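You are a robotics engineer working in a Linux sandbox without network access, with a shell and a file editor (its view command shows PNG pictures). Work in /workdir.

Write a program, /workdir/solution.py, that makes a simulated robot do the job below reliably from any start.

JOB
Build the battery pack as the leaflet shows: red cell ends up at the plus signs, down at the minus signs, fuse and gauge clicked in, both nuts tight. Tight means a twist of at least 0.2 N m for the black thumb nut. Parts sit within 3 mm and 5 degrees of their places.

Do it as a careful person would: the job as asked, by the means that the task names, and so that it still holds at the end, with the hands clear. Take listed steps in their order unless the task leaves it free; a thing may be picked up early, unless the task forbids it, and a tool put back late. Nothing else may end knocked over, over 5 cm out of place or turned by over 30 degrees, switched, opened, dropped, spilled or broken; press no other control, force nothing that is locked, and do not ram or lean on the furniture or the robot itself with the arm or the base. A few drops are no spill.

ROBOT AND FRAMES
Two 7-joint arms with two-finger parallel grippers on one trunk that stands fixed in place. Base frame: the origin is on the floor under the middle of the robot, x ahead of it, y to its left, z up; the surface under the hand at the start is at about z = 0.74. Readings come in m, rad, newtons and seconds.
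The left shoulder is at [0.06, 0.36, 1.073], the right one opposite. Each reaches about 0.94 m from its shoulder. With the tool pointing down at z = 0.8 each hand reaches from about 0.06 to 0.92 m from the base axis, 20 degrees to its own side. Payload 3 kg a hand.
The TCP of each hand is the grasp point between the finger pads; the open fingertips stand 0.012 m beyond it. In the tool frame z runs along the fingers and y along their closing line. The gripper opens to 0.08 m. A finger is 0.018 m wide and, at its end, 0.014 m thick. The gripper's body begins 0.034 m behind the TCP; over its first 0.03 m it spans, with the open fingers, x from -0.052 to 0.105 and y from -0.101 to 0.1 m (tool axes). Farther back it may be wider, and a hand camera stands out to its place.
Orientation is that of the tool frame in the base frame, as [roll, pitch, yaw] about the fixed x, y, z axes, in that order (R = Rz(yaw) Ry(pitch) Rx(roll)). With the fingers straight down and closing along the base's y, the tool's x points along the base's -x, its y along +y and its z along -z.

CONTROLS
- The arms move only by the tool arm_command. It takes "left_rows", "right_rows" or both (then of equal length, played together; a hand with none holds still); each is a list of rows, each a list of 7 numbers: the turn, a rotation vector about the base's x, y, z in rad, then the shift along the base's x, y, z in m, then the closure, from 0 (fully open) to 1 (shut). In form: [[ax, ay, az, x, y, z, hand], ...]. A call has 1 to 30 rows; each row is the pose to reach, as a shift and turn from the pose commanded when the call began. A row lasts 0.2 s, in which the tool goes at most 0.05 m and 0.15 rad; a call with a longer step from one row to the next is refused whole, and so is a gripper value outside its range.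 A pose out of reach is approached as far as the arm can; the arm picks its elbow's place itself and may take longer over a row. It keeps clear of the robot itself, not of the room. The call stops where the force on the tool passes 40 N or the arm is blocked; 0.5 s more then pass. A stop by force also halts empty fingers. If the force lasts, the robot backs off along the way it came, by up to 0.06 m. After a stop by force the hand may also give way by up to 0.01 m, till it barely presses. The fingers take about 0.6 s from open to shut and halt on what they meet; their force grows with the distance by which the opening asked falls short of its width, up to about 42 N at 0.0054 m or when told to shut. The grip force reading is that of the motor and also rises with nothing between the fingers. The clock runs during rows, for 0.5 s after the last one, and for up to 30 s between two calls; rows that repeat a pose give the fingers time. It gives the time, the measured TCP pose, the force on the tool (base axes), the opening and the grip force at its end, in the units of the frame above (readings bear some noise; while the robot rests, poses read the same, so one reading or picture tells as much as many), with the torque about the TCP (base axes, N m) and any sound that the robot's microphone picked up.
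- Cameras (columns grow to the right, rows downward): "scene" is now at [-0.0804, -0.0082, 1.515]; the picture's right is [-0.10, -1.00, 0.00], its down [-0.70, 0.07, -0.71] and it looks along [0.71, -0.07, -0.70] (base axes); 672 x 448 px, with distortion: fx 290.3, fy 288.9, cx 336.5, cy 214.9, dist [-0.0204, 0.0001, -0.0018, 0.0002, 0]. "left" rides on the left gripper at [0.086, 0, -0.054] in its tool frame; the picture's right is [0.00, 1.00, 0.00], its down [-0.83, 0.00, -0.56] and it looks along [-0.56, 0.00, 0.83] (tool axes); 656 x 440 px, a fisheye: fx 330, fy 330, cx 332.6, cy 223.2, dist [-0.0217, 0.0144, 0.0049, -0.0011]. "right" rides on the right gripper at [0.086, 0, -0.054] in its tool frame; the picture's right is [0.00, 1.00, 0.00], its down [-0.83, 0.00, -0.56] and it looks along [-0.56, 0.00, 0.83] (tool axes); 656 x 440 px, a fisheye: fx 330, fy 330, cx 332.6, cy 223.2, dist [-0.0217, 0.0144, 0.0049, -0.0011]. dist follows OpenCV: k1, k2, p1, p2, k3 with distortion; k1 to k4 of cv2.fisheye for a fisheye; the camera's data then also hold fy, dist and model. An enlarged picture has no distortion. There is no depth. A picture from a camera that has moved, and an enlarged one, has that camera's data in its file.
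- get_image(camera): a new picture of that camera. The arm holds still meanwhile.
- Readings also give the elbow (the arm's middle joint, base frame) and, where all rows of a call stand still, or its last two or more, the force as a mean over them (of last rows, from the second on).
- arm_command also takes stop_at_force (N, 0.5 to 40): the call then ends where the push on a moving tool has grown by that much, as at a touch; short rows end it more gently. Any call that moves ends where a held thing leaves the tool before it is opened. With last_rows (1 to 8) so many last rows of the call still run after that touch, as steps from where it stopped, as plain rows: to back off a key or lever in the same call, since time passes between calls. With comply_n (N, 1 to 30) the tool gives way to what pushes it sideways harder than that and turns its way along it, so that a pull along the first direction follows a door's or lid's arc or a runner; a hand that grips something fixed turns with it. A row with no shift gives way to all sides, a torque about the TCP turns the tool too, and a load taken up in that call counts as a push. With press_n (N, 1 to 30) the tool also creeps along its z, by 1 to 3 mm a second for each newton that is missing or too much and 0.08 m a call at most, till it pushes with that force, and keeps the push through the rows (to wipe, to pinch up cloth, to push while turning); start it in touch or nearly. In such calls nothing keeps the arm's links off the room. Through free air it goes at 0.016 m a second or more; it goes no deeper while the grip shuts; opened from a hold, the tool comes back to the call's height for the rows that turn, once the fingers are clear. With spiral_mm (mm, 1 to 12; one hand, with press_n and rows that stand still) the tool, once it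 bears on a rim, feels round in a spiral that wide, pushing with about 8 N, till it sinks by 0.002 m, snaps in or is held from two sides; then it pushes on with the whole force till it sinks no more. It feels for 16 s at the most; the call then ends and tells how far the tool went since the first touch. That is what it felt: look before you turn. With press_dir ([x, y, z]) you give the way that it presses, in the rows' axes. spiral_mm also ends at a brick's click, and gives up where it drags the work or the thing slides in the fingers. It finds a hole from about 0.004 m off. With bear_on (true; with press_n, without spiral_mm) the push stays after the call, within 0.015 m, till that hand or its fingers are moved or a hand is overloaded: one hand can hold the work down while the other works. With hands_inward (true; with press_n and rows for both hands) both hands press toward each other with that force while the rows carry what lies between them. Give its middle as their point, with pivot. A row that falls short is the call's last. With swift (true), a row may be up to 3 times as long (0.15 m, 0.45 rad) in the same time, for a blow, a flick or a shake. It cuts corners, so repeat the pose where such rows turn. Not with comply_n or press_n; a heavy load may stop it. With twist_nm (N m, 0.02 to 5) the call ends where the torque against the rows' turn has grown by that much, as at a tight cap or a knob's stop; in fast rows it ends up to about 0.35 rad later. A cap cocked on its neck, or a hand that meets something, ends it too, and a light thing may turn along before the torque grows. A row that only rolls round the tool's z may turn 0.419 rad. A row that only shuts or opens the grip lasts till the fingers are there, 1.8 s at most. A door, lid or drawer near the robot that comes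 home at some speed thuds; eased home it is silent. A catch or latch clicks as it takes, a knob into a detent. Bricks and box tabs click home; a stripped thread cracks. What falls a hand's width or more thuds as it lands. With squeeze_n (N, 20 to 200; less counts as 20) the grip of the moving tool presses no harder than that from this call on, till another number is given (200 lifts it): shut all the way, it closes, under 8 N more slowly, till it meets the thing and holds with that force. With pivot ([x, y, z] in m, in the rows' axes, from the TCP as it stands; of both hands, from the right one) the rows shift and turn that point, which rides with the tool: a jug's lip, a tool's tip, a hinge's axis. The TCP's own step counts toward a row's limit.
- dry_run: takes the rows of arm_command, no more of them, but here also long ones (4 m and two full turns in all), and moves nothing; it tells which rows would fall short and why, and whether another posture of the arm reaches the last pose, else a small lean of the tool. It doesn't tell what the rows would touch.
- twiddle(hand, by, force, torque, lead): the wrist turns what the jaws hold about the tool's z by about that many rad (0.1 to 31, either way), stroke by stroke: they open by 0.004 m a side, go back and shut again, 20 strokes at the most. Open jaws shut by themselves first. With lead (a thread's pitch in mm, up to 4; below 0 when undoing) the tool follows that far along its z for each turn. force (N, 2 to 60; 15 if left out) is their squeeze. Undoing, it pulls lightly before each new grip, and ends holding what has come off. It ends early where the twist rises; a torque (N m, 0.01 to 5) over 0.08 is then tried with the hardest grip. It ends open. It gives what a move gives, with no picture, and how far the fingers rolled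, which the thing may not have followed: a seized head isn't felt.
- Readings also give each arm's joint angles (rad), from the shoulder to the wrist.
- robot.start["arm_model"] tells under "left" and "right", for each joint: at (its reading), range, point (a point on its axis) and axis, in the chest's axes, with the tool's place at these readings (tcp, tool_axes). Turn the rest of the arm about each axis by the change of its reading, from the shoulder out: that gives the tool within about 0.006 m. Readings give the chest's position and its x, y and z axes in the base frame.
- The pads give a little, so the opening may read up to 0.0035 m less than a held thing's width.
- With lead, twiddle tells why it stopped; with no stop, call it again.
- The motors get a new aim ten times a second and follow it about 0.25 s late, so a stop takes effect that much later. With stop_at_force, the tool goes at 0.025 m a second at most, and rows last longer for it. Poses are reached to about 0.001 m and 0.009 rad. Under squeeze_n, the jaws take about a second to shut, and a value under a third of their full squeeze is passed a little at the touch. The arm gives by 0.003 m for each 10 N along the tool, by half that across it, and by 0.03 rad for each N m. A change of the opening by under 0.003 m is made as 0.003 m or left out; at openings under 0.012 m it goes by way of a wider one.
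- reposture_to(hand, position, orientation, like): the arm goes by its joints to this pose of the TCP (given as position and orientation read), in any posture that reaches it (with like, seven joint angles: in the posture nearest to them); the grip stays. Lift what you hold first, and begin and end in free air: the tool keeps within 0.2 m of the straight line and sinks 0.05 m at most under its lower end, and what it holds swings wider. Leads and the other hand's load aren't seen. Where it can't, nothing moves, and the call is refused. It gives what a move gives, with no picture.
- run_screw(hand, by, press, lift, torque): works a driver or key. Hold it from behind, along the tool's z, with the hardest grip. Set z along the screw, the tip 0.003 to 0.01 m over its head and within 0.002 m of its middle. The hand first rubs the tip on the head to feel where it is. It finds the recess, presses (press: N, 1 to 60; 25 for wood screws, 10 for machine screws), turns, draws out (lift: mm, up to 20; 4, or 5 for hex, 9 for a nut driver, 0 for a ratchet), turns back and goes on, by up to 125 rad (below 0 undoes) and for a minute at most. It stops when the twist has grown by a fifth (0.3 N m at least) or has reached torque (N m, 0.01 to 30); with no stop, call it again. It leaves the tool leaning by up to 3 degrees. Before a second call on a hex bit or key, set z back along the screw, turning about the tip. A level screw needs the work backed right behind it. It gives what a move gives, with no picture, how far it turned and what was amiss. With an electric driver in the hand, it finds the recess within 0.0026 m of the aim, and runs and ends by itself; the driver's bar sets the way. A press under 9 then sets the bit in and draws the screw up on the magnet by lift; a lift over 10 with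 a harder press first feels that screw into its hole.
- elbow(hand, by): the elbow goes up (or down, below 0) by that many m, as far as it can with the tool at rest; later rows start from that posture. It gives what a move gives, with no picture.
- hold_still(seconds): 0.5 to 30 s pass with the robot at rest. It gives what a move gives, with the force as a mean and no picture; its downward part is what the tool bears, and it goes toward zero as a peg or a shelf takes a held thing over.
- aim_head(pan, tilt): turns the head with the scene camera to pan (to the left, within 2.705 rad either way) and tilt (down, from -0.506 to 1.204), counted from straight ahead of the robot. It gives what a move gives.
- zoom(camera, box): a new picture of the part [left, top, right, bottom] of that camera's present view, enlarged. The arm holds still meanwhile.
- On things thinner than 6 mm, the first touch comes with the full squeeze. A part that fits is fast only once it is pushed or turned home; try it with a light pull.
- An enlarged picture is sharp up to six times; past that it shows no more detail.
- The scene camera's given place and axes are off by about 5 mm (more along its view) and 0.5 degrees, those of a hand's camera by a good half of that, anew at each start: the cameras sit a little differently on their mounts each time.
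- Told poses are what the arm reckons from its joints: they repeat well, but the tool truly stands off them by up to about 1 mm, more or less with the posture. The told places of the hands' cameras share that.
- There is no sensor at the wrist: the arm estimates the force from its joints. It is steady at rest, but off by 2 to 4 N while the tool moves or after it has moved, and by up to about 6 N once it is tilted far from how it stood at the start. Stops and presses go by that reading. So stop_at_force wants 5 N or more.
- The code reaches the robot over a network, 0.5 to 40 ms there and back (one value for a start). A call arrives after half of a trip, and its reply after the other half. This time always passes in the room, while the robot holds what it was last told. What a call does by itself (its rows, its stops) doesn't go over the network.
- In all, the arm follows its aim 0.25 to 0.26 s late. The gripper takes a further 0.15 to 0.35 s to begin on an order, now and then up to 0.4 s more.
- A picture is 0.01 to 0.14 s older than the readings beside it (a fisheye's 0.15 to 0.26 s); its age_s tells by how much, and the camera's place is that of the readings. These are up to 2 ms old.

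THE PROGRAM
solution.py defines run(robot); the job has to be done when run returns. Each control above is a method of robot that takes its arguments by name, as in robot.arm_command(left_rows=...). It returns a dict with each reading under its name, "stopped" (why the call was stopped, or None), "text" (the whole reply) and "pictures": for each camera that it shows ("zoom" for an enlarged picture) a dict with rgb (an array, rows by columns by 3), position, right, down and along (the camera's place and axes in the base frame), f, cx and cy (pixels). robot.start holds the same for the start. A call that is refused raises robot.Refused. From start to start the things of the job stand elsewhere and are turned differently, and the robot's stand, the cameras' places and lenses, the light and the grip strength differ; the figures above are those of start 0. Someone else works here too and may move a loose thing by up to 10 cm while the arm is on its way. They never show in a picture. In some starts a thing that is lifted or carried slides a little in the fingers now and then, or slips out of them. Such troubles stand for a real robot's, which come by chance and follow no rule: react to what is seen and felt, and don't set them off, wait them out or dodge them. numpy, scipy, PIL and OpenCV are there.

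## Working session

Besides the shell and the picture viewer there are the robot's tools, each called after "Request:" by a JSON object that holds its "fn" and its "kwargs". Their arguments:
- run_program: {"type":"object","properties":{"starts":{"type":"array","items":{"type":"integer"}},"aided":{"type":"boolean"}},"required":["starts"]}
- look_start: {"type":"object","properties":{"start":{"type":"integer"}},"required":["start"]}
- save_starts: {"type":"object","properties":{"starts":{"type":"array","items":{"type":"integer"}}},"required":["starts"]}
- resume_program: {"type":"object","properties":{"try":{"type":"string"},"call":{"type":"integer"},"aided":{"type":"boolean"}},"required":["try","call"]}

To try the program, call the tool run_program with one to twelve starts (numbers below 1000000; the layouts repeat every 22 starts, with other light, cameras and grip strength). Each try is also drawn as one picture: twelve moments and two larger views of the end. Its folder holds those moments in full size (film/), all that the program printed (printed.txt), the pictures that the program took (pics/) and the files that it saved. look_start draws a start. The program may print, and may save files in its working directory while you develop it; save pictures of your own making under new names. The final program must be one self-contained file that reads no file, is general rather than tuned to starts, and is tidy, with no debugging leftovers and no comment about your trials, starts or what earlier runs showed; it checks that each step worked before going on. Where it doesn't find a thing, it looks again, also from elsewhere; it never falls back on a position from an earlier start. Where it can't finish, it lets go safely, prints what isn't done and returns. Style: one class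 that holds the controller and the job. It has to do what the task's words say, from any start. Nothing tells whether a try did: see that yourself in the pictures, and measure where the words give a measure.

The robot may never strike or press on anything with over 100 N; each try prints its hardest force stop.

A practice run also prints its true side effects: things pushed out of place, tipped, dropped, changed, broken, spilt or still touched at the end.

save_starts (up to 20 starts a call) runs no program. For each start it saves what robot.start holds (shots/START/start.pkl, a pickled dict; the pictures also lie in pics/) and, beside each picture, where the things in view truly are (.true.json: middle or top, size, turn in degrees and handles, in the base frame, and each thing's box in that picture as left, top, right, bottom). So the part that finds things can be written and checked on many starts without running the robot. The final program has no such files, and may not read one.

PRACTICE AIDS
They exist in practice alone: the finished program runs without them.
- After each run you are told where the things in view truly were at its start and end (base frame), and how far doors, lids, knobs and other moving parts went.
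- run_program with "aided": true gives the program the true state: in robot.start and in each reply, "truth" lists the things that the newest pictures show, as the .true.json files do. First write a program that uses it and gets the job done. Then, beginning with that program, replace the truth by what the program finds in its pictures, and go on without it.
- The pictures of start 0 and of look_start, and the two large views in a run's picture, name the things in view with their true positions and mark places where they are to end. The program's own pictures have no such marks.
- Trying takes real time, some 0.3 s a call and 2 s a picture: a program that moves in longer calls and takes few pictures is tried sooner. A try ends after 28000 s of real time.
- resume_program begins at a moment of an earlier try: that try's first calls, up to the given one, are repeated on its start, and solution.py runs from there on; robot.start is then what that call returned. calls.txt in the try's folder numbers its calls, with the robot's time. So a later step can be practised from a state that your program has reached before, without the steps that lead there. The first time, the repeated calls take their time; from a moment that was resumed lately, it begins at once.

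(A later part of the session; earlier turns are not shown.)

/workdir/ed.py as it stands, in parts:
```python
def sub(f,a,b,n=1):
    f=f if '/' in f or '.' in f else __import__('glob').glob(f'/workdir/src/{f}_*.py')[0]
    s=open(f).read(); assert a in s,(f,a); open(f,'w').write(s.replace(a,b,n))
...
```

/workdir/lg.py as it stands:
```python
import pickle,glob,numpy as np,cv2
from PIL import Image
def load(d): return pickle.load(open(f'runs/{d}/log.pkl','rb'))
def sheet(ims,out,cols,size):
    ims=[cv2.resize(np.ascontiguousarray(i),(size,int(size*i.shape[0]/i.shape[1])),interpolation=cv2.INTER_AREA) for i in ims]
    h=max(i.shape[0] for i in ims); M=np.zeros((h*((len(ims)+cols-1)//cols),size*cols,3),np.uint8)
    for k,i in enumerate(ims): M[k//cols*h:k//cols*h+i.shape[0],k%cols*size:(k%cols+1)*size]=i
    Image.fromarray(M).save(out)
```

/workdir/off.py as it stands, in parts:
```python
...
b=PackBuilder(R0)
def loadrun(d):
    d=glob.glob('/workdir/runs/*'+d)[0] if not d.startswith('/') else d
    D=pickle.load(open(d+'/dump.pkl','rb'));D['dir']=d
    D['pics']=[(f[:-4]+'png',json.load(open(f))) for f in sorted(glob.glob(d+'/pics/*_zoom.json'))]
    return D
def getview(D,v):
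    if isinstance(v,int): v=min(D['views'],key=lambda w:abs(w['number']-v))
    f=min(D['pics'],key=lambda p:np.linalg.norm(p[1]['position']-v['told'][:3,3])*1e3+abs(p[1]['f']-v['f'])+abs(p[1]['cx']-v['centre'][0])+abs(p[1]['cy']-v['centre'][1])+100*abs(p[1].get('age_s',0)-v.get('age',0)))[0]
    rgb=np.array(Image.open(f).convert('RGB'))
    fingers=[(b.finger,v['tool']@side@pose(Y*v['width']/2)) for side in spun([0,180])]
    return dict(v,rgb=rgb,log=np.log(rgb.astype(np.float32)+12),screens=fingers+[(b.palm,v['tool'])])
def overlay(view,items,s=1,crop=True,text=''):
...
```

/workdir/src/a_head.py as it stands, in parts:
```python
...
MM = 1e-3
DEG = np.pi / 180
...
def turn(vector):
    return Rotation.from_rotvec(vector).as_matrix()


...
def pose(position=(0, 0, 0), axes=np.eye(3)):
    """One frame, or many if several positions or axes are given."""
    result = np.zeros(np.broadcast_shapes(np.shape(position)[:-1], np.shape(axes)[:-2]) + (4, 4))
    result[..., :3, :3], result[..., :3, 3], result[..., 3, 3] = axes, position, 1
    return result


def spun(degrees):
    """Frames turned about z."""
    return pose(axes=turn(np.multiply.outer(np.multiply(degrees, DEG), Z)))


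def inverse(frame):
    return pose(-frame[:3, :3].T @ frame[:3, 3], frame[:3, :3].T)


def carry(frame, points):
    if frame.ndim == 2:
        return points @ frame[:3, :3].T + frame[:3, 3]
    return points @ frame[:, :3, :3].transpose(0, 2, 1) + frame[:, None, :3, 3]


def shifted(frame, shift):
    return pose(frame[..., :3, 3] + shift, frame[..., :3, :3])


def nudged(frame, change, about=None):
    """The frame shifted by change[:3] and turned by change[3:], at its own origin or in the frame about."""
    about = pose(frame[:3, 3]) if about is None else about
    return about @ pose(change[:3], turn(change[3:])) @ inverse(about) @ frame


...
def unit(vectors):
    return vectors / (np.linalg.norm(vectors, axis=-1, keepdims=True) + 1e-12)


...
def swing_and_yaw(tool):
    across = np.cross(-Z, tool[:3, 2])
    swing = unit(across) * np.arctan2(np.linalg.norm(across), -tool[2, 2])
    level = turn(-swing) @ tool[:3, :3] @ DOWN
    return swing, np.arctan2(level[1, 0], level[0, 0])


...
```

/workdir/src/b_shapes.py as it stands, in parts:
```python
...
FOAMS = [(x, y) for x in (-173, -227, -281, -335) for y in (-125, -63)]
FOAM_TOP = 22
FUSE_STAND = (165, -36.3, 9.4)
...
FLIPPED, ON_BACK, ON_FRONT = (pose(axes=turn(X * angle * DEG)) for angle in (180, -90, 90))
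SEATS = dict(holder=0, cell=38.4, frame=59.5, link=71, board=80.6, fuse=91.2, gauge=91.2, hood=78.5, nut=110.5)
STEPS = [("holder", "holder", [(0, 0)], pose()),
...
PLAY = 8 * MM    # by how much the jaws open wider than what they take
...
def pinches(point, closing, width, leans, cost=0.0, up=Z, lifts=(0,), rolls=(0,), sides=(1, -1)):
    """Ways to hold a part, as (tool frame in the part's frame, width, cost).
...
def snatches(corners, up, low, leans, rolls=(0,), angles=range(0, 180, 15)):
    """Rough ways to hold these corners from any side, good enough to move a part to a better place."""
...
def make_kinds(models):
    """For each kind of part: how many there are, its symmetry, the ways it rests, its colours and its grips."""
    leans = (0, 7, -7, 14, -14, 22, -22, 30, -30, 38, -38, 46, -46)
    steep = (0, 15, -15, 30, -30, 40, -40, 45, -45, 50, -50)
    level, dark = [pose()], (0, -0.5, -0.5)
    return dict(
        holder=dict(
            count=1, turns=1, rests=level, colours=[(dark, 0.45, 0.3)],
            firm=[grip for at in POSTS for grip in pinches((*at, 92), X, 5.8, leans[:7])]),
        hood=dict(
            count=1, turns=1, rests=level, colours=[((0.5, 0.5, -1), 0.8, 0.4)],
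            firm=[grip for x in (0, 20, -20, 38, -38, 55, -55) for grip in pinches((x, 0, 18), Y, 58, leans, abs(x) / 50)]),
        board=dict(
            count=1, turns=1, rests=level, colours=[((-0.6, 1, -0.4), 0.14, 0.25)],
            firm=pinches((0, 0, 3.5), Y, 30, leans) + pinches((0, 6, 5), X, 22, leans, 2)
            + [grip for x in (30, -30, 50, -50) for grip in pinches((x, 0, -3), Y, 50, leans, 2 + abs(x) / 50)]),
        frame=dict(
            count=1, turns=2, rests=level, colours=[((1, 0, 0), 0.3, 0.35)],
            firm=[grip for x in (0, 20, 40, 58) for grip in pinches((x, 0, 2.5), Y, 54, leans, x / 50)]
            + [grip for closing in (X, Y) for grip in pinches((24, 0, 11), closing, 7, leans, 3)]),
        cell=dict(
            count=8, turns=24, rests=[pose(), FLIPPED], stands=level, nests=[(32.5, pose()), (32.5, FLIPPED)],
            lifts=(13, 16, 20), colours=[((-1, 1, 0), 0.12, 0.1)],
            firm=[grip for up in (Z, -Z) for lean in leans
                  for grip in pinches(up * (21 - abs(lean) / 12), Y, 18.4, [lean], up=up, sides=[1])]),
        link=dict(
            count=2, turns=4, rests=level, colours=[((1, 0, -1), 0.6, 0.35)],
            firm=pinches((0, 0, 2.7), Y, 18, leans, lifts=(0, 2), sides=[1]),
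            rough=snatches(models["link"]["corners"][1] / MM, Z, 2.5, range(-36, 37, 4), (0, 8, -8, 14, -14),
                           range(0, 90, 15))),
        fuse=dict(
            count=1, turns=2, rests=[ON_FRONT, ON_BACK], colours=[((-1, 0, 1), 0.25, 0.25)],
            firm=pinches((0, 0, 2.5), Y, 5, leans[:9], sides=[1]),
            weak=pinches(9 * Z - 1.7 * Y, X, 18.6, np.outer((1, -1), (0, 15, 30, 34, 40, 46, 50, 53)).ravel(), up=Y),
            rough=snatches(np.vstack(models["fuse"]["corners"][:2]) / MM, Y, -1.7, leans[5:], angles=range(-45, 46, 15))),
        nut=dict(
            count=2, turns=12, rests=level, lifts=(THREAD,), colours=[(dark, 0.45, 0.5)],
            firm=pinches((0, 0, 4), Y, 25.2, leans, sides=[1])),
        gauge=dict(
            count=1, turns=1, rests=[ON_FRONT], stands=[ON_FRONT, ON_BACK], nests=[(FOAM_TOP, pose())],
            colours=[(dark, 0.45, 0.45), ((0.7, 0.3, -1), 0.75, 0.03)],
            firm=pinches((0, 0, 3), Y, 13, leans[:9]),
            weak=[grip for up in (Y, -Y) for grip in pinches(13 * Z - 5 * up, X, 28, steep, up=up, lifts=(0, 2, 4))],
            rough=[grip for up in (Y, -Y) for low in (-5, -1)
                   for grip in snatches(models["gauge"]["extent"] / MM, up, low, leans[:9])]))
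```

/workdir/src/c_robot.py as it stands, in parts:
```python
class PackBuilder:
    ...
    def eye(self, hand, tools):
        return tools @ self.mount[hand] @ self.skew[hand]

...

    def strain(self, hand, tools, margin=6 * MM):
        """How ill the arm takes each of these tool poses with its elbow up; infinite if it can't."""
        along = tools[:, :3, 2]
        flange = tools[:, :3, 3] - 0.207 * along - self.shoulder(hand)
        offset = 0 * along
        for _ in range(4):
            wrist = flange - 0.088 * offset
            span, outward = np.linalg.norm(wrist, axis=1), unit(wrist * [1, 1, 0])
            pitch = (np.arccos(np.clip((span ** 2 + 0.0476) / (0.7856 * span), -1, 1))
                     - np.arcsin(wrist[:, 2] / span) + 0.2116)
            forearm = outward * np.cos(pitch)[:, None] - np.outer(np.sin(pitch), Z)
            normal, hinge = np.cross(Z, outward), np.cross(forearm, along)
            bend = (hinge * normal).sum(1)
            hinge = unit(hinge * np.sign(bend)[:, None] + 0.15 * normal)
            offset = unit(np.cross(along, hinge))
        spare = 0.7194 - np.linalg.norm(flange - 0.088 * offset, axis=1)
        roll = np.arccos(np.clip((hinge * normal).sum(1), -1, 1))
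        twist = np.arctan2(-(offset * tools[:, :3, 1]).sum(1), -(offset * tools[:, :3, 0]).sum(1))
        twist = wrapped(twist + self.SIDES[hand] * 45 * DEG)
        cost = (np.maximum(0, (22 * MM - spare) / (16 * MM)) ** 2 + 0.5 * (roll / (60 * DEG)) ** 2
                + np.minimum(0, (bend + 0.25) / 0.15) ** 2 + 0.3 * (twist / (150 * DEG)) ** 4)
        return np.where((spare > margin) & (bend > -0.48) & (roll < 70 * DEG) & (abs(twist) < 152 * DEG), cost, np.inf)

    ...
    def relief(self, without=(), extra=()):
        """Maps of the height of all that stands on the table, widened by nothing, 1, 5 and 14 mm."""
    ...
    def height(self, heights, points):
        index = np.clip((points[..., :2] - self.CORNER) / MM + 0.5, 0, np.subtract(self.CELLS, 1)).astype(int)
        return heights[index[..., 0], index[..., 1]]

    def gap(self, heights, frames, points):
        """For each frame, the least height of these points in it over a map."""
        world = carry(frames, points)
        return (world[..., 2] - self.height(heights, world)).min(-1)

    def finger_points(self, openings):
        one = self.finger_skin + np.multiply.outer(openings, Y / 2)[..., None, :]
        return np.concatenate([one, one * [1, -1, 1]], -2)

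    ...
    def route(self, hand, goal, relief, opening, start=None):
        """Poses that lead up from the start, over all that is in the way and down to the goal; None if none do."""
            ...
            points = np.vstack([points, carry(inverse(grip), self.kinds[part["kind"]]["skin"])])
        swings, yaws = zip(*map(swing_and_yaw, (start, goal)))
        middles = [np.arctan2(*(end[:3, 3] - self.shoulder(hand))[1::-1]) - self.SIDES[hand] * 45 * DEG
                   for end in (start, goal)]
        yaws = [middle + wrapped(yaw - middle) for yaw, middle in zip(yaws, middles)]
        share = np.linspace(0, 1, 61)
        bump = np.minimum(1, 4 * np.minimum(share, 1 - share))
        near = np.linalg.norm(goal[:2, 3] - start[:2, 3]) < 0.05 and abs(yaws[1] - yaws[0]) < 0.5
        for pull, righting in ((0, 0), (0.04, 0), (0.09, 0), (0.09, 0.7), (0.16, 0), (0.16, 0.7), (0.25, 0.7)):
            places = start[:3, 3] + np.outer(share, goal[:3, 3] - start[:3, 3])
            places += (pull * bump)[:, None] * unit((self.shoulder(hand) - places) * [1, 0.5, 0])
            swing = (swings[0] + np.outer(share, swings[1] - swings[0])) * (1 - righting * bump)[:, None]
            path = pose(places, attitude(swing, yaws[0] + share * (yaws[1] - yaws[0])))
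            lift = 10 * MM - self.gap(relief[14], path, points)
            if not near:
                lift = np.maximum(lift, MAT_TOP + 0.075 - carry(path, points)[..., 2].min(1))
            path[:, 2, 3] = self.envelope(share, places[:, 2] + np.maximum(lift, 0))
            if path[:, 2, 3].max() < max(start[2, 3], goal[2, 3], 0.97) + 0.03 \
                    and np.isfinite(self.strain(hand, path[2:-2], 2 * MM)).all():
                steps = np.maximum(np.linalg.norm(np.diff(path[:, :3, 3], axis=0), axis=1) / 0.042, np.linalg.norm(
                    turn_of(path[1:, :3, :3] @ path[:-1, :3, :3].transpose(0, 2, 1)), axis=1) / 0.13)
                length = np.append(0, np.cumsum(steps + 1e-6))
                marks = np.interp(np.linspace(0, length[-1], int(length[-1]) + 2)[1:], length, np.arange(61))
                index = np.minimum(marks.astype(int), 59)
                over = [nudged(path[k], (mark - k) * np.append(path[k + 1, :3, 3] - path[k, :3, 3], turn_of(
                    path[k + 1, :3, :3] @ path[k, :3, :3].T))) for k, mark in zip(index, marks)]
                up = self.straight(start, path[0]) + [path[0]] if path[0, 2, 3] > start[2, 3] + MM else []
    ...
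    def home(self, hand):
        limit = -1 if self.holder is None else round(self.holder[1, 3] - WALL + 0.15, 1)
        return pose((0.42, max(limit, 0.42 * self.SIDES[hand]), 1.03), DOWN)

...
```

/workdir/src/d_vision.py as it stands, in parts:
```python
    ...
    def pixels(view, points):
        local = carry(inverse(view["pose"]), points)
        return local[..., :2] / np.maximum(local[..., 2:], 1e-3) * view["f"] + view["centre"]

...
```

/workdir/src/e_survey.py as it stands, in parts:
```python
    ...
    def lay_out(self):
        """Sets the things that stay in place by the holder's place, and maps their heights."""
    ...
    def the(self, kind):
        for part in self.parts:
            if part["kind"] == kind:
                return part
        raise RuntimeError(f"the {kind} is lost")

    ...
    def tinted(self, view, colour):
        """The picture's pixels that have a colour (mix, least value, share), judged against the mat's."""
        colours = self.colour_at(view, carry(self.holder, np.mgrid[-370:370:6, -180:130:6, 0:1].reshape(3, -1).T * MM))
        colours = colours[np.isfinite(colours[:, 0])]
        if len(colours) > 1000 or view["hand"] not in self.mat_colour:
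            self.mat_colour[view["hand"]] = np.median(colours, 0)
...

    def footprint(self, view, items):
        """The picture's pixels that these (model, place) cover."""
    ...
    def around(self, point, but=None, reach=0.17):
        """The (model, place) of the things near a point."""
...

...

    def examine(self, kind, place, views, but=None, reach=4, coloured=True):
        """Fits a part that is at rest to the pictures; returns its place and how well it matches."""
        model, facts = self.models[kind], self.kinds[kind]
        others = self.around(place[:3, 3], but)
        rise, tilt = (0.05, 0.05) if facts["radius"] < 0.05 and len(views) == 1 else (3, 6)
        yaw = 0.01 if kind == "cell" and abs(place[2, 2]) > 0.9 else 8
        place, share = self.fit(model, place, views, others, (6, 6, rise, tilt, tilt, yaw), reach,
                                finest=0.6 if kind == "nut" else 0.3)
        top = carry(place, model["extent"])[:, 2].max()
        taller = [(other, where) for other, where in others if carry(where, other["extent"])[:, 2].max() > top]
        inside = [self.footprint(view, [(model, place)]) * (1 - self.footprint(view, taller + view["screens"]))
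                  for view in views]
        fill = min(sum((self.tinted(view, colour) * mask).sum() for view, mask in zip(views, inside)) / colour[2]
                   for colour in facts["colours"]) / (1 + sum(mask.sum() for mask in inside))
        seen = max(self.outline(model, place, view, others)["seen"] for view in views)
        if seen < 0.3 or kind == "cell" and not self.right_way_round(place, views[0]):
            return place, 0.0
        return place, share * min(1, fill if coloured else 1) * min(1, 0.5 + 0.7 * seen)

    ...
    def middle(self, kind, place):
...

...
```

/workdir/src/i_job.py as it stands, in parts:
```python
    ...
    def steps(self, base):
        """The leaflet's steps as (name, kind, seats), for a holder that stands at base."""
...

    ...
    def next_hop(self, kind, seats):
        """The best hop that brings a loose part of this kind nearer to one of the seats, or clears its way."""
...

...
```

View /workdir/v/a.png

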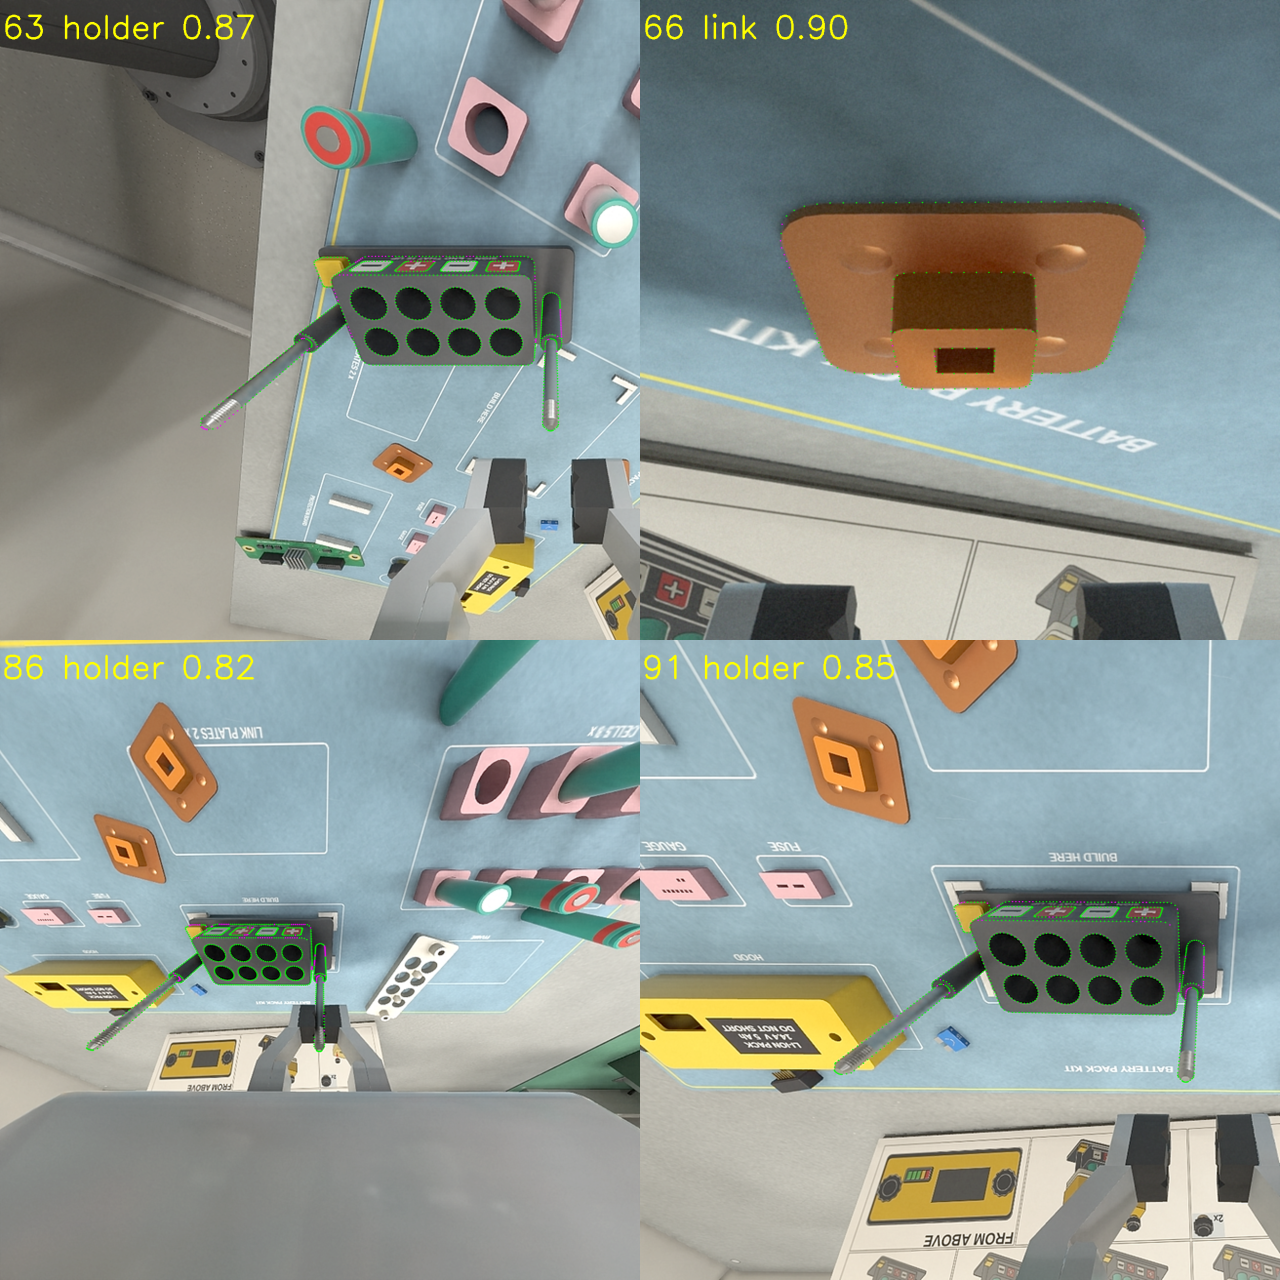

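```bash
cd /workdir; export OMP_NUM_THREADS=1; cat off.py | head -30; ls runs/035_start4/state* | head -3; cat > st.py <<'E'
exec(open('off.py').read())
def load(run,n=None):
    import glob,re
    ns=sorted(int(re.findall(r'state(\d+)',f)[0]) for f in glob.glob(f'runs/{run}/state*.pkl'))
    n=ns[-1] if n is None else ns[0] if n==0 else n
    S=pickle.load(open(f'runs/{run}/state{n}.pkl','rb'));b.__dict__.update(S);b.lay_out();return n
def lean(t): return int(round(np.linalg.norm(swing_and_yaw(t)[0])/DEG))
def loc(p):
    q=inverse(b.holder)@p;return f"{(q[:3,3]*1e3).round(1)} tilt {np.degrees(np.arccos(min(1,abs(q[2,2])))):.1f} yaw {np.degrees(np.arctan2(q[1,0],q[0,0])):.1f}"
def show():
    for p in b.parts:
        if not p['built']: print(p['kind'],loc(p['place']))
def why(part,name='grips',without=()):
    g=b.kinds[part['kind']][name];rel=b.relief([part,*without]);T=(part['place']@b.kinds[part['kind']]['spins'][:,None]@g['frames']).reshape(-1,4,4);W=np.tile(g['widths'],b.kinds[part['kind']]['turns'])+PLAY
    k=T[:,2,2]<-.55;T,W=T[k],W[k]
    for h in b.SIDES:
        s=np.maximum(b.strain(h,T),b.strain(h,shifted(T,.05*Z)));ok=np.isfinite(s)
        f=b.gap(rel[1],T[ok],b.finger_points(W[ok]))*1e3;p=b.gap(rel[5],T[ok],b.palm_skin)*1e3
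        o=np.argsort(-np.minimum(f,p))[:8]
        print(h,name,'reach',ok.sum(),'of',len(T),[f"L{lean(T[ok][i])} s{s[ok][i]:.1f} f{f[i]:.1f} p{p[i]:.1f}" for i in o])
E
cat > q5.py <<'E'
exec(open('st.py').read())
load('035_start4',0);show();print('leaflet',loc(b.leaflet[1]))
l=max((p for p in b.parts if p['kind']=='link'),key=lambda p:p['place'][0,3])
why(l,'grips',[b.the('holder')]);why(l,'snatches',[b.the('holder')])
load('035_start1');show();f=b.the('fuse');why(f);why(f,'snatches')
load('035_start5');show();f=b.the('fuse');why(f);why(f,'snatches')
E
python q5.py
```

```text
import pickle,json,glob,time,sys
from PIL import Image
from lg import sheet
exec(''.join(open(f).read() for f in sorted(glob.glob('/workdir/src/[a-y]_*.py'))))
np.set_printoptions(precision=2,suppress=True,linewidth=170)
class R0: start=pickle.load(open('/workdir/shots/0/start.pkl','rb'))
b=PackBuilder(R0)
def loadrun(d):
    d=glob.glob('/workdir/runs/*'+d)[0] if not d.startswith('/') else d
    D=pickle.load(open(d+'/dump.pkl','rb'));D['dir']=d
    D['pics']=[(f[:-4]+'png',json.load(open(f))) for f in sorted(glob.glob(d+'/pics/*_zoom.json'))]
    return D
def getview(D,v):
    if isinstance(v,int): v=min(D['views'],key=lambda w:abs(w['number']-v))
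    f=min(D['pics'],key=lambda p:np.linalg.norm(p[1]['position']-v['told'][:3,3])*1e3+abs(p[1]['f']-v['f'])+abs(p[1]['cx']-v['centre'][0])+abs(p[1]['cy']-v['centre'][1])+100*abs(p[1].get('age_s',0)-v.get('age',0)))[0]
    rgb=np.array(Image.open(f).convert('RGB'))
    fingers=[(b.finger,v['tool']@side@pose(Y*v['width']/2)) for side in spun([0,180])]
    return dict(v,rgb=rgb,log=np.log(rgb.astype(np.float32)+12),screens=fingers+[(b.palm,v['tool'])])
def overlay(view,items,s=1,crop=True,text=''):
    im=cv2.resize((255*(view['rgb']/255.)**.75).astype(np.uint8),None,fx=s,fy=s,interpolation=cv2.INTER_CUBIC);U=[]
    for m,p,*o in items:
        l=b.outline(b.models[m] if isinstance(m,str) else m,p,view,*o)
        if len(l['point'])==0: continue
        b.seek_edges(view,l,2.5);U.append(l['pixel'])
        for u,f in zip(l['pixel'],l['found']):
            cv2.circle(im,tuple(np.round(((u+.5)*s-.5)*16).astype(int)),14,(0,255,0) if abs(f).min()<1.2 else (255,0,255),-1,cv2.LINE_AA,4)
    if crop and U:
        U=np.vstack(U)*s;c=(U.min(0)+U.max(0))/2;h=(U.max(0)-U.min(0)).max()/2+25
        im=cv2.getRectSubPix(im,(int(2*h),int(2*h)),tuple(map(float,c)))
    if text: cv2.putText(im,text,(4,int(im.shape[0]*.06)),0,im.shape[0]/600,(255,255,0),1+im.shape[0]//500)
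runs/035_start4/state105.pkl
runs/035_start4/state119.pkl
runs/035_start4/state134.pkl
hood [268.6  96.4  -0.1] tilt 0.1 yaw 83.3
board [ 226.7 -144.1    6.3] tilt 9.3 yaw 29.4
frame [-256.2   58.7   -0.6] tilt 0.1 yaw 150.0
cell [-335.1  -63.4   32. ] tilt 0.0 yaw 90.0
cell [-342.1 -162.8   32.5] tilt 0.0 yaw 90.0
cell [-285.2  -36.4   32.5] tilt 0.0 yaw 90.0
cell [-173.5  -63.    32. ] tilt 0.0 yaw 90.0
cell [-248.   -29.7   32.5] tilt 0.0 yaw 90.0
cell [-146.5 -170.1   32.5] tilt 0.0 yaw 90.0
cell [-281.1 -125.7   32. ] tilt 0.0 yaw 90.0
cell [-227.4 -125.1   32. ] tilt 0.0 yaw 90.0
link [14.6 83.  -0. ] tilt 0.0 yaw 156.7
link [-102.3  -95.6   -0. ] tilt 0.0 yaw 131.3
nut [344.1  17.6  -0. ] tilt 0.0 yaw 88.5
nut [ 419.  -147.5   -8.2] tilt 0.0 yaw 110.7
fuse [212.9  -6.3   3.3] tilt 89.7 yaw 161.9
gauge [390.4 -79.5   4.2] tilt 89.4 yaw -112.1
leaflet [-26.5 192.9  -5.2] tilt 0.8 yaw -1.2
left grips reach 0 of 104 []
right grips reach 0 of 104 []
left snatches reach 0 of 4560 []
right snatches reach 8 of 4560 ['L38 s1.1 f-0.6 p18.3', 'L38 s1.1 f-0.6 p18.3', 'L38 s0.9 f-0.6 p18.0', 'L38 s0.9 f-0.6 p18.0', 'L38 s0.8 f-0.6 p-2.7', 'L38 s0.8 f-0.6 p-2.7', 'L38 s0.8 f-0.6 p-2.9', 'L38 s0.8 f-0.6 p-2.9']
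hood [234.2  52.9  -1. ] tilt 0.2 yaw -0.1
nut [295.5 -37.5   0. ] tilt 0.0 yaw 93.7
nut [341.8  67.6   0. ] tilt 0.0 yaw 97.4
fuse [127.8  81.    1.7] tilt 89.7 yaw -63.3
gauge [267.5 113.5   5. ] tilt 89.3 yaw -168.5
left grips reach 0 of 32 []
right grips reach 0 of 32 []
left snatches reach 0 of 112 []
right snatches reach 23 of 112 ['L22 s0.1 f-0.1 p3.5', 'L30 s0.6 f-0.0 p-5.6', 'L22 s0.9 f-0.1 p-9.7', 'L38 s0.5 f-0.0 p-15.2', 'L30 s0.3 f-0.0 p-24.3', 'L46 s0.5 f-0.0 p-25.1', 'L22 s0.5 f-0.0 p-30.5', 'L30 s0.1 f-0.1 p-34.6']
hood [315.5  31.3   0.5] tilt 0.1 yaw -7.9
nut [448.6 -74.9  -7.9] tilt 0.0 yaw 99.2
nut [277.8 109.6  -0. ] tilt 0.0 yaw 107.1
fuse [-100.5 -130.5    1.7] tilt 89.0 yaw -30.0
gauge [391.9 -69.4   5.9] tilt 75.7 yaw 131.8
left grips reach 14 of 32 ['L14 s0.0 f0.1 p21.0', 'L41 s1.3 f0.1 p7.0', 'L35 s0.2 f0.1 p10.9', 'L35 s0.0 f0.1 p6.1', 'L31 s0.0 f0.1 p12.8', 'L31 s0.2 f0.1 p13.3', 'L16 s0.2 f0.0 p20.8', 'L16 s0.0 f0.0 p20.1']
right grips reach 21 of 32 ['L14 s0.1 f0.1 p21.0', 'L29 s0.1 f0.1 p13.9', 'L41 s0.5 f0.1 p7.0', 'L33 s0.1 f0.1 p2.9', 'L35 s0.4 f0.1 p10.9', 'L31 s0.3 f0.1 p13.3', 'L31 s0.6 f0.1 p12.8', 'L47 s0.6 f0.1 p2.7']
left snatches reach 60 of 112 ['L21 s0.0 f0.1 p18.0', 'L21 s0.0 f0.1 p30.6', 'L39 s0.7 f0.1 p8.3', 'L39 s0.4 f0.1 p8.9', 'L31 s0.2 f0.0 p13.3', 'L31 s0.0 f0.0 p12.8', 'L31 s0.4 f0.0 p5.3', 'L31 s0.4 f0.0 p14.3']
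right snatches reach 77 of 112 ['L21 s0.1 f0.1 p18.0', 'L21 s0.1 f0.1 p30.6', 'L29 s0.1 f0.1 p13.9', 'L29 s0.2 f0.1 p27.0', 'L39 s0.5 f0.1 p8.3', 'L39 s0.3 f0.1 p8.9', 'L31 s0.6 f0.0 p12.8', 'L31 s0.3 f0.0 p13.3']
```

```bash
cd /workdir; export OMP_NUM_THREADS=1; cat > q5.py <<'E'
exec(open('st.py').read())
load('035_start6',292);f=b.the('fuse');f['failed']=[]
_,_,seats=b.steps(b.holder)[6];h=b.next_hop('fuse',seats);print(h['purpose'],h['hand'],h['cost'],lean(h['take']))
rel=b.relief();T=h['take'];print(T)
hg=max(0.035, 0.014 - b.gap(b.relief()[5], T, b.finger_points(.027)));G=shifted(T,hg*Z);print(hg)
print([b.strain('right',shifted(T,z*Z)[None]).round(1) for z in (0,.03,.05,.08,.1,.13,.16,.2)])
old=b.strain
def s(hand,t,m=6*MM):
    r=old(hand,t,m);print(''.join('.' if np.isfinite(x) else 'X' for x in r),t[:,2,3].max().round(3),t[-1,2,3].round(3));return r
b.strain=s
print(b.route('right',G,rel,.03) is None, b.route('right',G,rel,.03,b.home('right')) is None)
E
python q5.py
```

```text
nest right 7.081557459361421 46
[[ 0.36  0.86  0.37  0.64]
 [ 0.59 -0.52  0.62 -0.19]
 [ 0.72 -0.   -0.69  0.76]
 [ 0.    0.    0.    1.  ]]
0.035
[array([0.7]), array([0.8]), array([0.8]), array([inf]), array([inf]), array([inf]), array([inf]), array([0.8])]
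...................................XXXXXXXXXXXX...XXX..XX 0.848 0.838
..................................XXXXXXXXXXXXX.XXX...XXX 0.848 0.838
.................................XXXXXXXXXXXX.....XXXXXXX 0.848 0.838
............................................XXXXXXXX..... 0.842 0.838
................................X.XXXXX................XX 0.848 0.838
............................................XXXXXXX...... 0.842 0.838
............................................XXXXXXXX....X 0.842 0.838
......................................XXXXXXXXXXX.XXXX.XX 1.024 0.843
......................................XXXXXXXX.XXXXX..XXX 1.024 0.843
.....................................XXXXXXX.XXXXX.XXXXXX 1.024 0.843
..............................................XXXXXX..... 1.024 0.843
......................................XXXX.XXX.........XX 1.024 0.843
..............................................XXXXXX...X. 1.024 0.843
..............................................XXXXXX....X 1.024 0.843
True True
```

```bash
cd /workdir; export OMP_NUM_THREADS=1; cat ed.py; python - <<'E'
from ed import *
# cells: full-pad grips, and grips for one that lies
sub('b','''            count=8, turns=24, rests=[pose(), FLIPPED], stands=level, nests=[(32.5, pose()), (32.5, FLIPPED)],
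            lifts=(13, 16, 20), colours=[((-1, 1, 0), 0.12, 0.1)],
            firm=[grip for up in (Z, -Z) for lean in leans
                  for grip in pinches(up * (21 - abs(lean) / 12), Y, 18.4, [lean], up=up, sides=[1])]),''',
'''            count=8, turns=24, rests=[pose(), FLIPPED], stands=level, nests=[(32.5, pose()), (32.5, FLIPPED)],
            lifts=(22, 25, 29), colours=[((-1, 1, 0), 0.12, 0.1)], like=("cell", "board"),
            firm=[grip for up in (Z, -Z) for lean in leans
                  for grip in pinches(up * (12.5 - abs(lean) / 12), Y, 18.4, [lean], up=up, sides=[1])],
            weak=[grip for end in (1, -1) for grip in pinches((-7, 0, 14 * end), Y, 18.4, (0, 38 * end, 45 * end), up=X)]
            + pinches((-7, 0, 0), Y, 18.4, [0], up=X)),''')
sub('b','''range(-36, 37, 4), (0, 8, -8, 14, -14),
                           range(0, 90, 15))),''','''range(-48, 49, 6), (0, 8, -8),
                           range(0, 90, 15))),''')
sub('b','''snatches(models["gauge"]["extent"] / MM, up, low, leans[:9])''','''snatches(models["gauge"]["extent"] / MM, up, low, steep[:7])''')
sub('c','''    def strain(self, hand, tools, margin=6 * MM):''','''    def strain(self, hand, tools, margin=6 * MM, most_roll=70):''')
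sub('c','''        cost = (np.maximum(0, (22 * MM - spare) / (16 * MM)) ** 2 + 0.5 * (roll / (60 * DEG)) ** 2
                + np.minimum(0, (bend + 0.25) / 0.15) ** 2 + 0.3 * (twist / (150 * DEG)) ** 4)
        return np.where((spare > margin) & (bend > -0.48) & (roll < 70 * DEG) & (abs(twist) < 152 * DEG), cost, np.inf)''',
'''        roll, twist = roll / DEG, abs(twist) / DEG
        cost = (np.maximum(0, (22 * MM - spare) / (16 * MM)) ** 2 + np.minimum(0, (bend + 0.25) / 0.15) ** 2
                + (roll / 85) ** 2 + (roll / 65) ** 8 + 0.3 * (twist / 150) ** 4 + (twist / 152) ** 20)
        return np.where((spare > margin) & (bend > -0.48) & (roll < most_roll) & (twist < 152), cost, np.inf)''')
sub('c','''        for pull, righting in ((0, 0), (0.04, 0), (0.09, 0), (0.09, 0.7), (0.16, 0), (0.16, 0.7), (0.25, 0.7)):''',
'''        for most_roll, (pull, righting) in product((70, 90), (
                (0, 0), (0.04, 0), (0.09, 0), (0, 0.7), (0.09, 0.7), (0.16, 0), (0.16, 0.7), (0.25, 0.7))):''')
sub('c','''self.strain(hand, path[2:-2], 2 * MM)''','''self.strain(hand, path[2:-2], 2 * MM, most_roll)''')
E
python - <<'E'
exec(open('/workdir/off.py').read())
g=b.kinds['cell']['grips']
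for f,w in zip(g['frames'],g['weak']):
    if w: print((f[:3,3]*1e3).round(1),f[:3,2].round(2),f[:3,0].round(2))
E
```

```text
def sub(f,a,b,n=1):
    f=f if '/' in f or '.' in f else __import__('glob').glob(f'/workdir/src/{f}_*.py')[0]
    s=open(f).read(); assert a in s,(f,a); open(f,'w').write(s.replace(a,b,n))
def cut(f,a,z,b):
    """replace from a up to (not including) z"""
    f=f if '/' in f or '.' in f else __import__('glob').glob(f'/workdir/src/{f}_*.py')[0]
    s=open(f).read(); i=s.index(a); j=s.index(z,i+1) if z else len(s); open(f,'w').write(s[:i]+b+s[j:])
[ 5.  0. 14.] [-1.  0.  0.] [0. 0. 1.]
[ 5.  0. 14.] [-1.  0.  0.] [ 0.  0. -1.]
[ 6.5  0.  12.2] [-0.79  0.    0.62] [0.62 0.   0.79]
[ 6.5  0.  15.8] [-0.79  0.   -0.62] [ 0.62  0.   -0.79]
[ 6.1  0.  11.9] [-0.71  0.    0.71] [0.71 0.   0.71]
[ 6.1  0.  16.1] [-0.71  0.   -0.71] [ 0.71  0.   -0.71]
[  5.   0. -14.] [-1.  0.  0.] [0. 0. 1.]
[  5.   0. -14.] [-1.  0.  0.] [ 0.  0. -1.]
[  6.5   0.  -12.2] [-0.79  0.   -0.62] [-0.62  0.    0.79]
[  6.5   0.  -15.8] [-0.79  0.    0.62] [-0.62  0.   -0.79]
[  6.1   0.  -11.9] [-0.71  0.   -0.71] [-0.71  0.    0.71]
[  6.1   0.  -16.1] [-0.71  0.    0.71] [-0.71  0.   -0.71]
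[5. 0. 0.] [-1.  0.  0.] [0. 0. 1.]
[5. 0. 0.] [-1.  0.  0.] [ 0.  0. -1.]
```

```bash
cd /workdir; export OMP_NUM_THREADS=1; python - <<'E'
from ed import *
sub('b','''            weak=[grip for end in (1, -1) for grip in pinches((-7, 0, 14 * end), Y, 18.4, (0, 38 * end, 45 * end), up=X)]
            + pinches((-7, 0, 0), Y, 18.4, [0], up=X)),''',
'''            weak=[grip for z in (15, -15) for grip in pinches((-7, 0, z), Y, 18.4, (38, -38, 45, -45), up=X)],
            rough=[grip for z in (0, 12, -12, 24, -24)
                   for grip in pinches((-6, 0, z), Y, 18.4, (0, 20, -20), abs(z) / 40, up=X)]),''')
sub('b','''count=1, turns=1, rests=level, colours=[(dark, 0.45, 0.3)],''','''count=1, turns=1, rests=level, colours=[(dark, 0.45, 0.3)], like=darks,''')
sub('b','''count=1, turns=1, rests=level, colours=[((0.5, 0.5, -1), 0.8, 0.4)],''','''count=1, turns=1, rests=level, colours=[((0.5, 0.5, -1), 0.8, 0.4)], like=("link", "leaflet"),''')
sub('b','''colours=[((-0.6, 1, -0.4), 0.14, 0.25)],''','''colours=[((-0.6, 1, -0.4), 0.14, 0.25)], like=("cell",),''')
sub('b','''colours=[((1, 0, 0), 0.3, 0.35)],''','''colours=[((1, 0, 0), 0.3, 0.35)], like=warms,''')
sub('b','''colours=[((1, 0, -1), 0.6, 0.35)],''','''colours=[((1, 0, -1), 0.6, 0.35)], like=warms,''')
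sub('b','''colours=[((-1, 0, 1), 0.25, 0.25)],''','''colours=[((-1, 0, 1), 0.25, 0.25)], like=("cell",),''')
sub('b','''colours=[(dark, 0.45, 0.5)],''','''colours=[(dark, 0.45, 0.5)], like=darks,''')
sub('b','''((0.7, 0.3, -1), 0.75, 0.03)],''','''((0.7, 0.3, -1), 0.75, 0.03)], like=darks,''')
sub('b','''    level, dark = [pose()], (0, -0.5, -0.5)
''','''    level, dark = [pose()], (0, -0.5, -0.5)
    darks = ("holder", "board", "hood", "nut", "gauge", "leaflet")
    warms = ("link", "hood", "foam", "stand", "rails", "leaflet")
''')
sub('b','''its symmetry, the ways it rests, its colours and its grips."""''','''its symmetry, the ways it rests, its colours,
    the things that are of a like colour, and its grips."""''')
sub('a','''FOAM_TOP''','''FOAM_TOP''') if 0 else 0

sub('e','''    def examine(self, kind, place, views,''','''    def stain(self, kind, view, but=None):
        """The pixels of a part's colour that no known thing of a like colour accounts for."""
        facts = self.kinds[kind]
        alike = [(model, place) for model, place in self.around(view["pose"][:3, 3], but, 0.6) + [self.leaflet]
                 if any(model is self.models[name] for name in facts["like"])]
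        known = cv2.dilate(self.footprint(view, view["screens"] + alike), np.ones((7, 7)))
        return self.tinted(view, facts["colours"][0]) * (1 - known)

    def tumbles(self, kind, point, views, but=None):
        """Places near a point at which these pictures may show a part that has fallen and lies any way round."""
        facts, heights, random = self.kinds[kind], self.relief([but])[0], np.random.default_rng(0)
        points = facts["skin"][random.permutation(len(facts["skin"]))[:60]] - facts["middle"]
        stains = []
        for view in views:
            pixel = view["f"] * MM / np.linalg.norm(point - view["pose"][:3, 3])
            stain = self.stain(kind, view, but)
            stains.append(sum(cv2.GaussianBlur(stain, (0, 0), blur * pixel) for blur in (1.5, 5)) / 2)
        reach = facts["radius"] + 0.02
        places = pose(point + random.uniform(-reach, reach, (6000, 3)), Rotation.random(6000, random).as_matrix())
        places[::2, :3, :3] = (spun(random.uniform(0, 360, 3000)) @ FACES[random.integers(6, size=3000)])[:, :3, :3]
        for scatter in (1, 0.6, 0.4, 0.25, 0.15, 0.1):
            places[:, 2, 3] -= self.gap(heights, places, points) * np.where(scatter > 0.5, 1, 0.5)
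            world = carry(places, 0.85 * points)
            scores = np.mean([ndimage.map_coordinates(stain, self.pixels(view, world).T[::-1], order=0)
                              for stain, view in zip(stains, views)], (0, 1)) - 2 * places[:, 2, 3]
            best = places[np.argsort(-scores)[:60]]
            places = np.repeat(best, 30, 0)
            places = pose(places[:, :3, 3] + random.normal(0, scatter * reach / 5, (1800, 3)),
                          turn(random.normal(0, scatter * 0.3, (1800, 3))) @ places[:, :3, :3])
            places[::30] = best
        halves = [pose(), *pose(axes=turn(np.pi * np.eye(3)))]
        return [place @ half @ pose(-facts["middle"]) for place in best[[0, 20]] for half in halves]

    def settled(self, kind, place):
        """The place of a part that seems to lie flat on the mat or the table, set exactly so."""
        facts, corners = self.kinds[kind], self.models[kind]["extent"]
        floor = self.height(self.floor, carry(place, facts["skin"])).max()
        up = place[2, :3] * [1, 1, 0] if kind == "cell" and abs(place[2, 2]) < 0.5 else np.round(place[2, :3])
        level = nudged(place, np.append(0 * X, np.cross(place[:3, :3] @ unit(up), Z)), pose(self.middle(kind, place)))
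        level = shifted(level, (floor - carry(level, corners)[:, 2].min()) * Z)
        return level if abs(carry(level, corners) - carry(place, corners))[:, 2].max() < 2.5 * MM else place

    def examine(self, kind, place, views,''')
sub('b','''SEATS = dict(''','''FACES = np.array([pose(), FLIPPED, ON_BACK, ON_FRONT, ON_BACK @ spun(90), ON_BACK @ spun(-90)])
SEATS = dict(''')
E
grep -n "def study" -A18 src/e_survey.py | head -3; cat > q5.py <<'E'
exec(open('st.py').read())
for s in (0,2,7,9,10):
    D=loadrun(f'035_start{s}');load(f'035_start{s}')
    L=open(f'runs/035_start{s}/log.txt').read().split('\n');n=[int(l[1:].split()[0]) for l in L if 'FORGET cell' in l and l[0]=='['][-1 if s==0 else 0]
    print(s,n,[v['number'] for v in D['views'] if n-10<v['number']<n+12])
E
python q5.py
```

```text
234:    def study(self, kind, place, but=None):
235-        """Looks closely from two sides; returns how the part lies there and how well that matches."""
236-        facts, middle = self.kinds[kind], self.middle(kind, place)
0 175 [170, 173, 175, 177, 179, 181, 183, 185]
2 76 [72, 74, 76, 78, 80, 82, 84, 86]
7 161 [156, 159, 161, 163, 165, 167, 169, 171]
9 89 [85, 87, 89, 91, 93, 95, 97, 99]
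10 63 [59, 61, 63, 65, 67, 69, 71, 73]
```

```bash
cd /workdir; export OMP_NUM_THREADS=1; cat > q6.py <<'E'
exec(open('st.py').read())
ims=[]
for s,n,vs,pt in ((0,158,(177,179,181),(.638,.042,.757)),(2,61,(78,80,82),(.664,.21,.789)),(7,145,(163,165,167),(.566,.046,.757)),(9,74,(91,93,95),(.646,.308,.772)),(10,47,(65,67,69),(.716,.248,.757))):
    D=loadrun(f'035_start{s}');load(f'035_start{s}',n)
    L=open(f'runs/035_start{s}/log.txt').read().split('\n');l=[l for l in L if l.startswith(f'[{n} ') and 'HOP' in l][0]
    xy=np.array(l.split('from [')[1].split(']')[0].split(),float)
    b.parts=[p for p in b.parts if np.linalg.norm((inverse(b.holder)@p['place'])[:3,3]*1e3-xy)>3]
    V=[getview(D,k) for k in vs[1:]];t=time.time()
    G=b.tumbles('cell',np.array(pt)+[.01,-.008,0],V);t1=time.time()
    R=[b.examine('cell',g,V,reach=6) for g in G];p,m=max(R,key=lambda r:r[1])
    print(s,[round(r[1],2) for r in R],(p[:3,3]-pt)*1e3,loc(p),round(t1-t,1),round(time.time()-t1,1))
    for v in V: ims.append(overlay(v,[('cell',p,b.around(p[:3,3]))],2,text=f'{s} {m:.2f}'))
sheet(ims,'v/a.png',4,320)
E
python q6.py
```

```text
0 [np.float64(0.38), np.float64(0.55), np.float64(0.55), np.float64(0.38), np.float64(0.24), np.float64(0.26), np.float64(0.28), np.float64(0.21)] [-0.12  1.08 -0.08] [ -42.4 -137.3    8.7] tilt 89.9 yaw 108.0 0.3 0.7
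2 [np.float64(0.15), np.float64(0.12), np.float64(0.13), np.float64(0.15), np.float64(0.13), np.float64(0.11), np.float64(0.1), np.float64(0.13)] [  5.74  -6.95 -17.35] [-202.6  -55.7   23.7] tilt 62.5 yaw 97.5 0.3 0.6
7 [np.float64(0.47), np.float64(0.62), np.float64(0.62), np.float64(0.47), np.float64(0.46), np.float64(0.62), np.float64(0.62), np.float64(0.46)] [-1.22  0.4   0.55] [-196.3 -109.4    9.3] tilt 89.7 yaw -3.8 0.2 0.4
9 [np.float64(0.71), np.float64(0.49), np.float64(0.49), np.float64(0.71), np.float64(0.71), np.float64(0.47), np.float64(0.47), np.float64(0.71)] [ 0.66  0.61 -0.02] [-308.6  -78.6   23.8] tilt 59.7 yaw -30.5 0.3 0.6
10 [np.float64(0.65), np.float64(0.46), np.float64(0.46), np.float64(0.65), np.float64(0.48), np.float64(0.64), np.float64(0.64), np.float64(0.48)] [ 0.68 -0.44  0.37] [-197.4  -58.6    9.5] tilt 89.9 yaw 3.5 0.2 0.6
```

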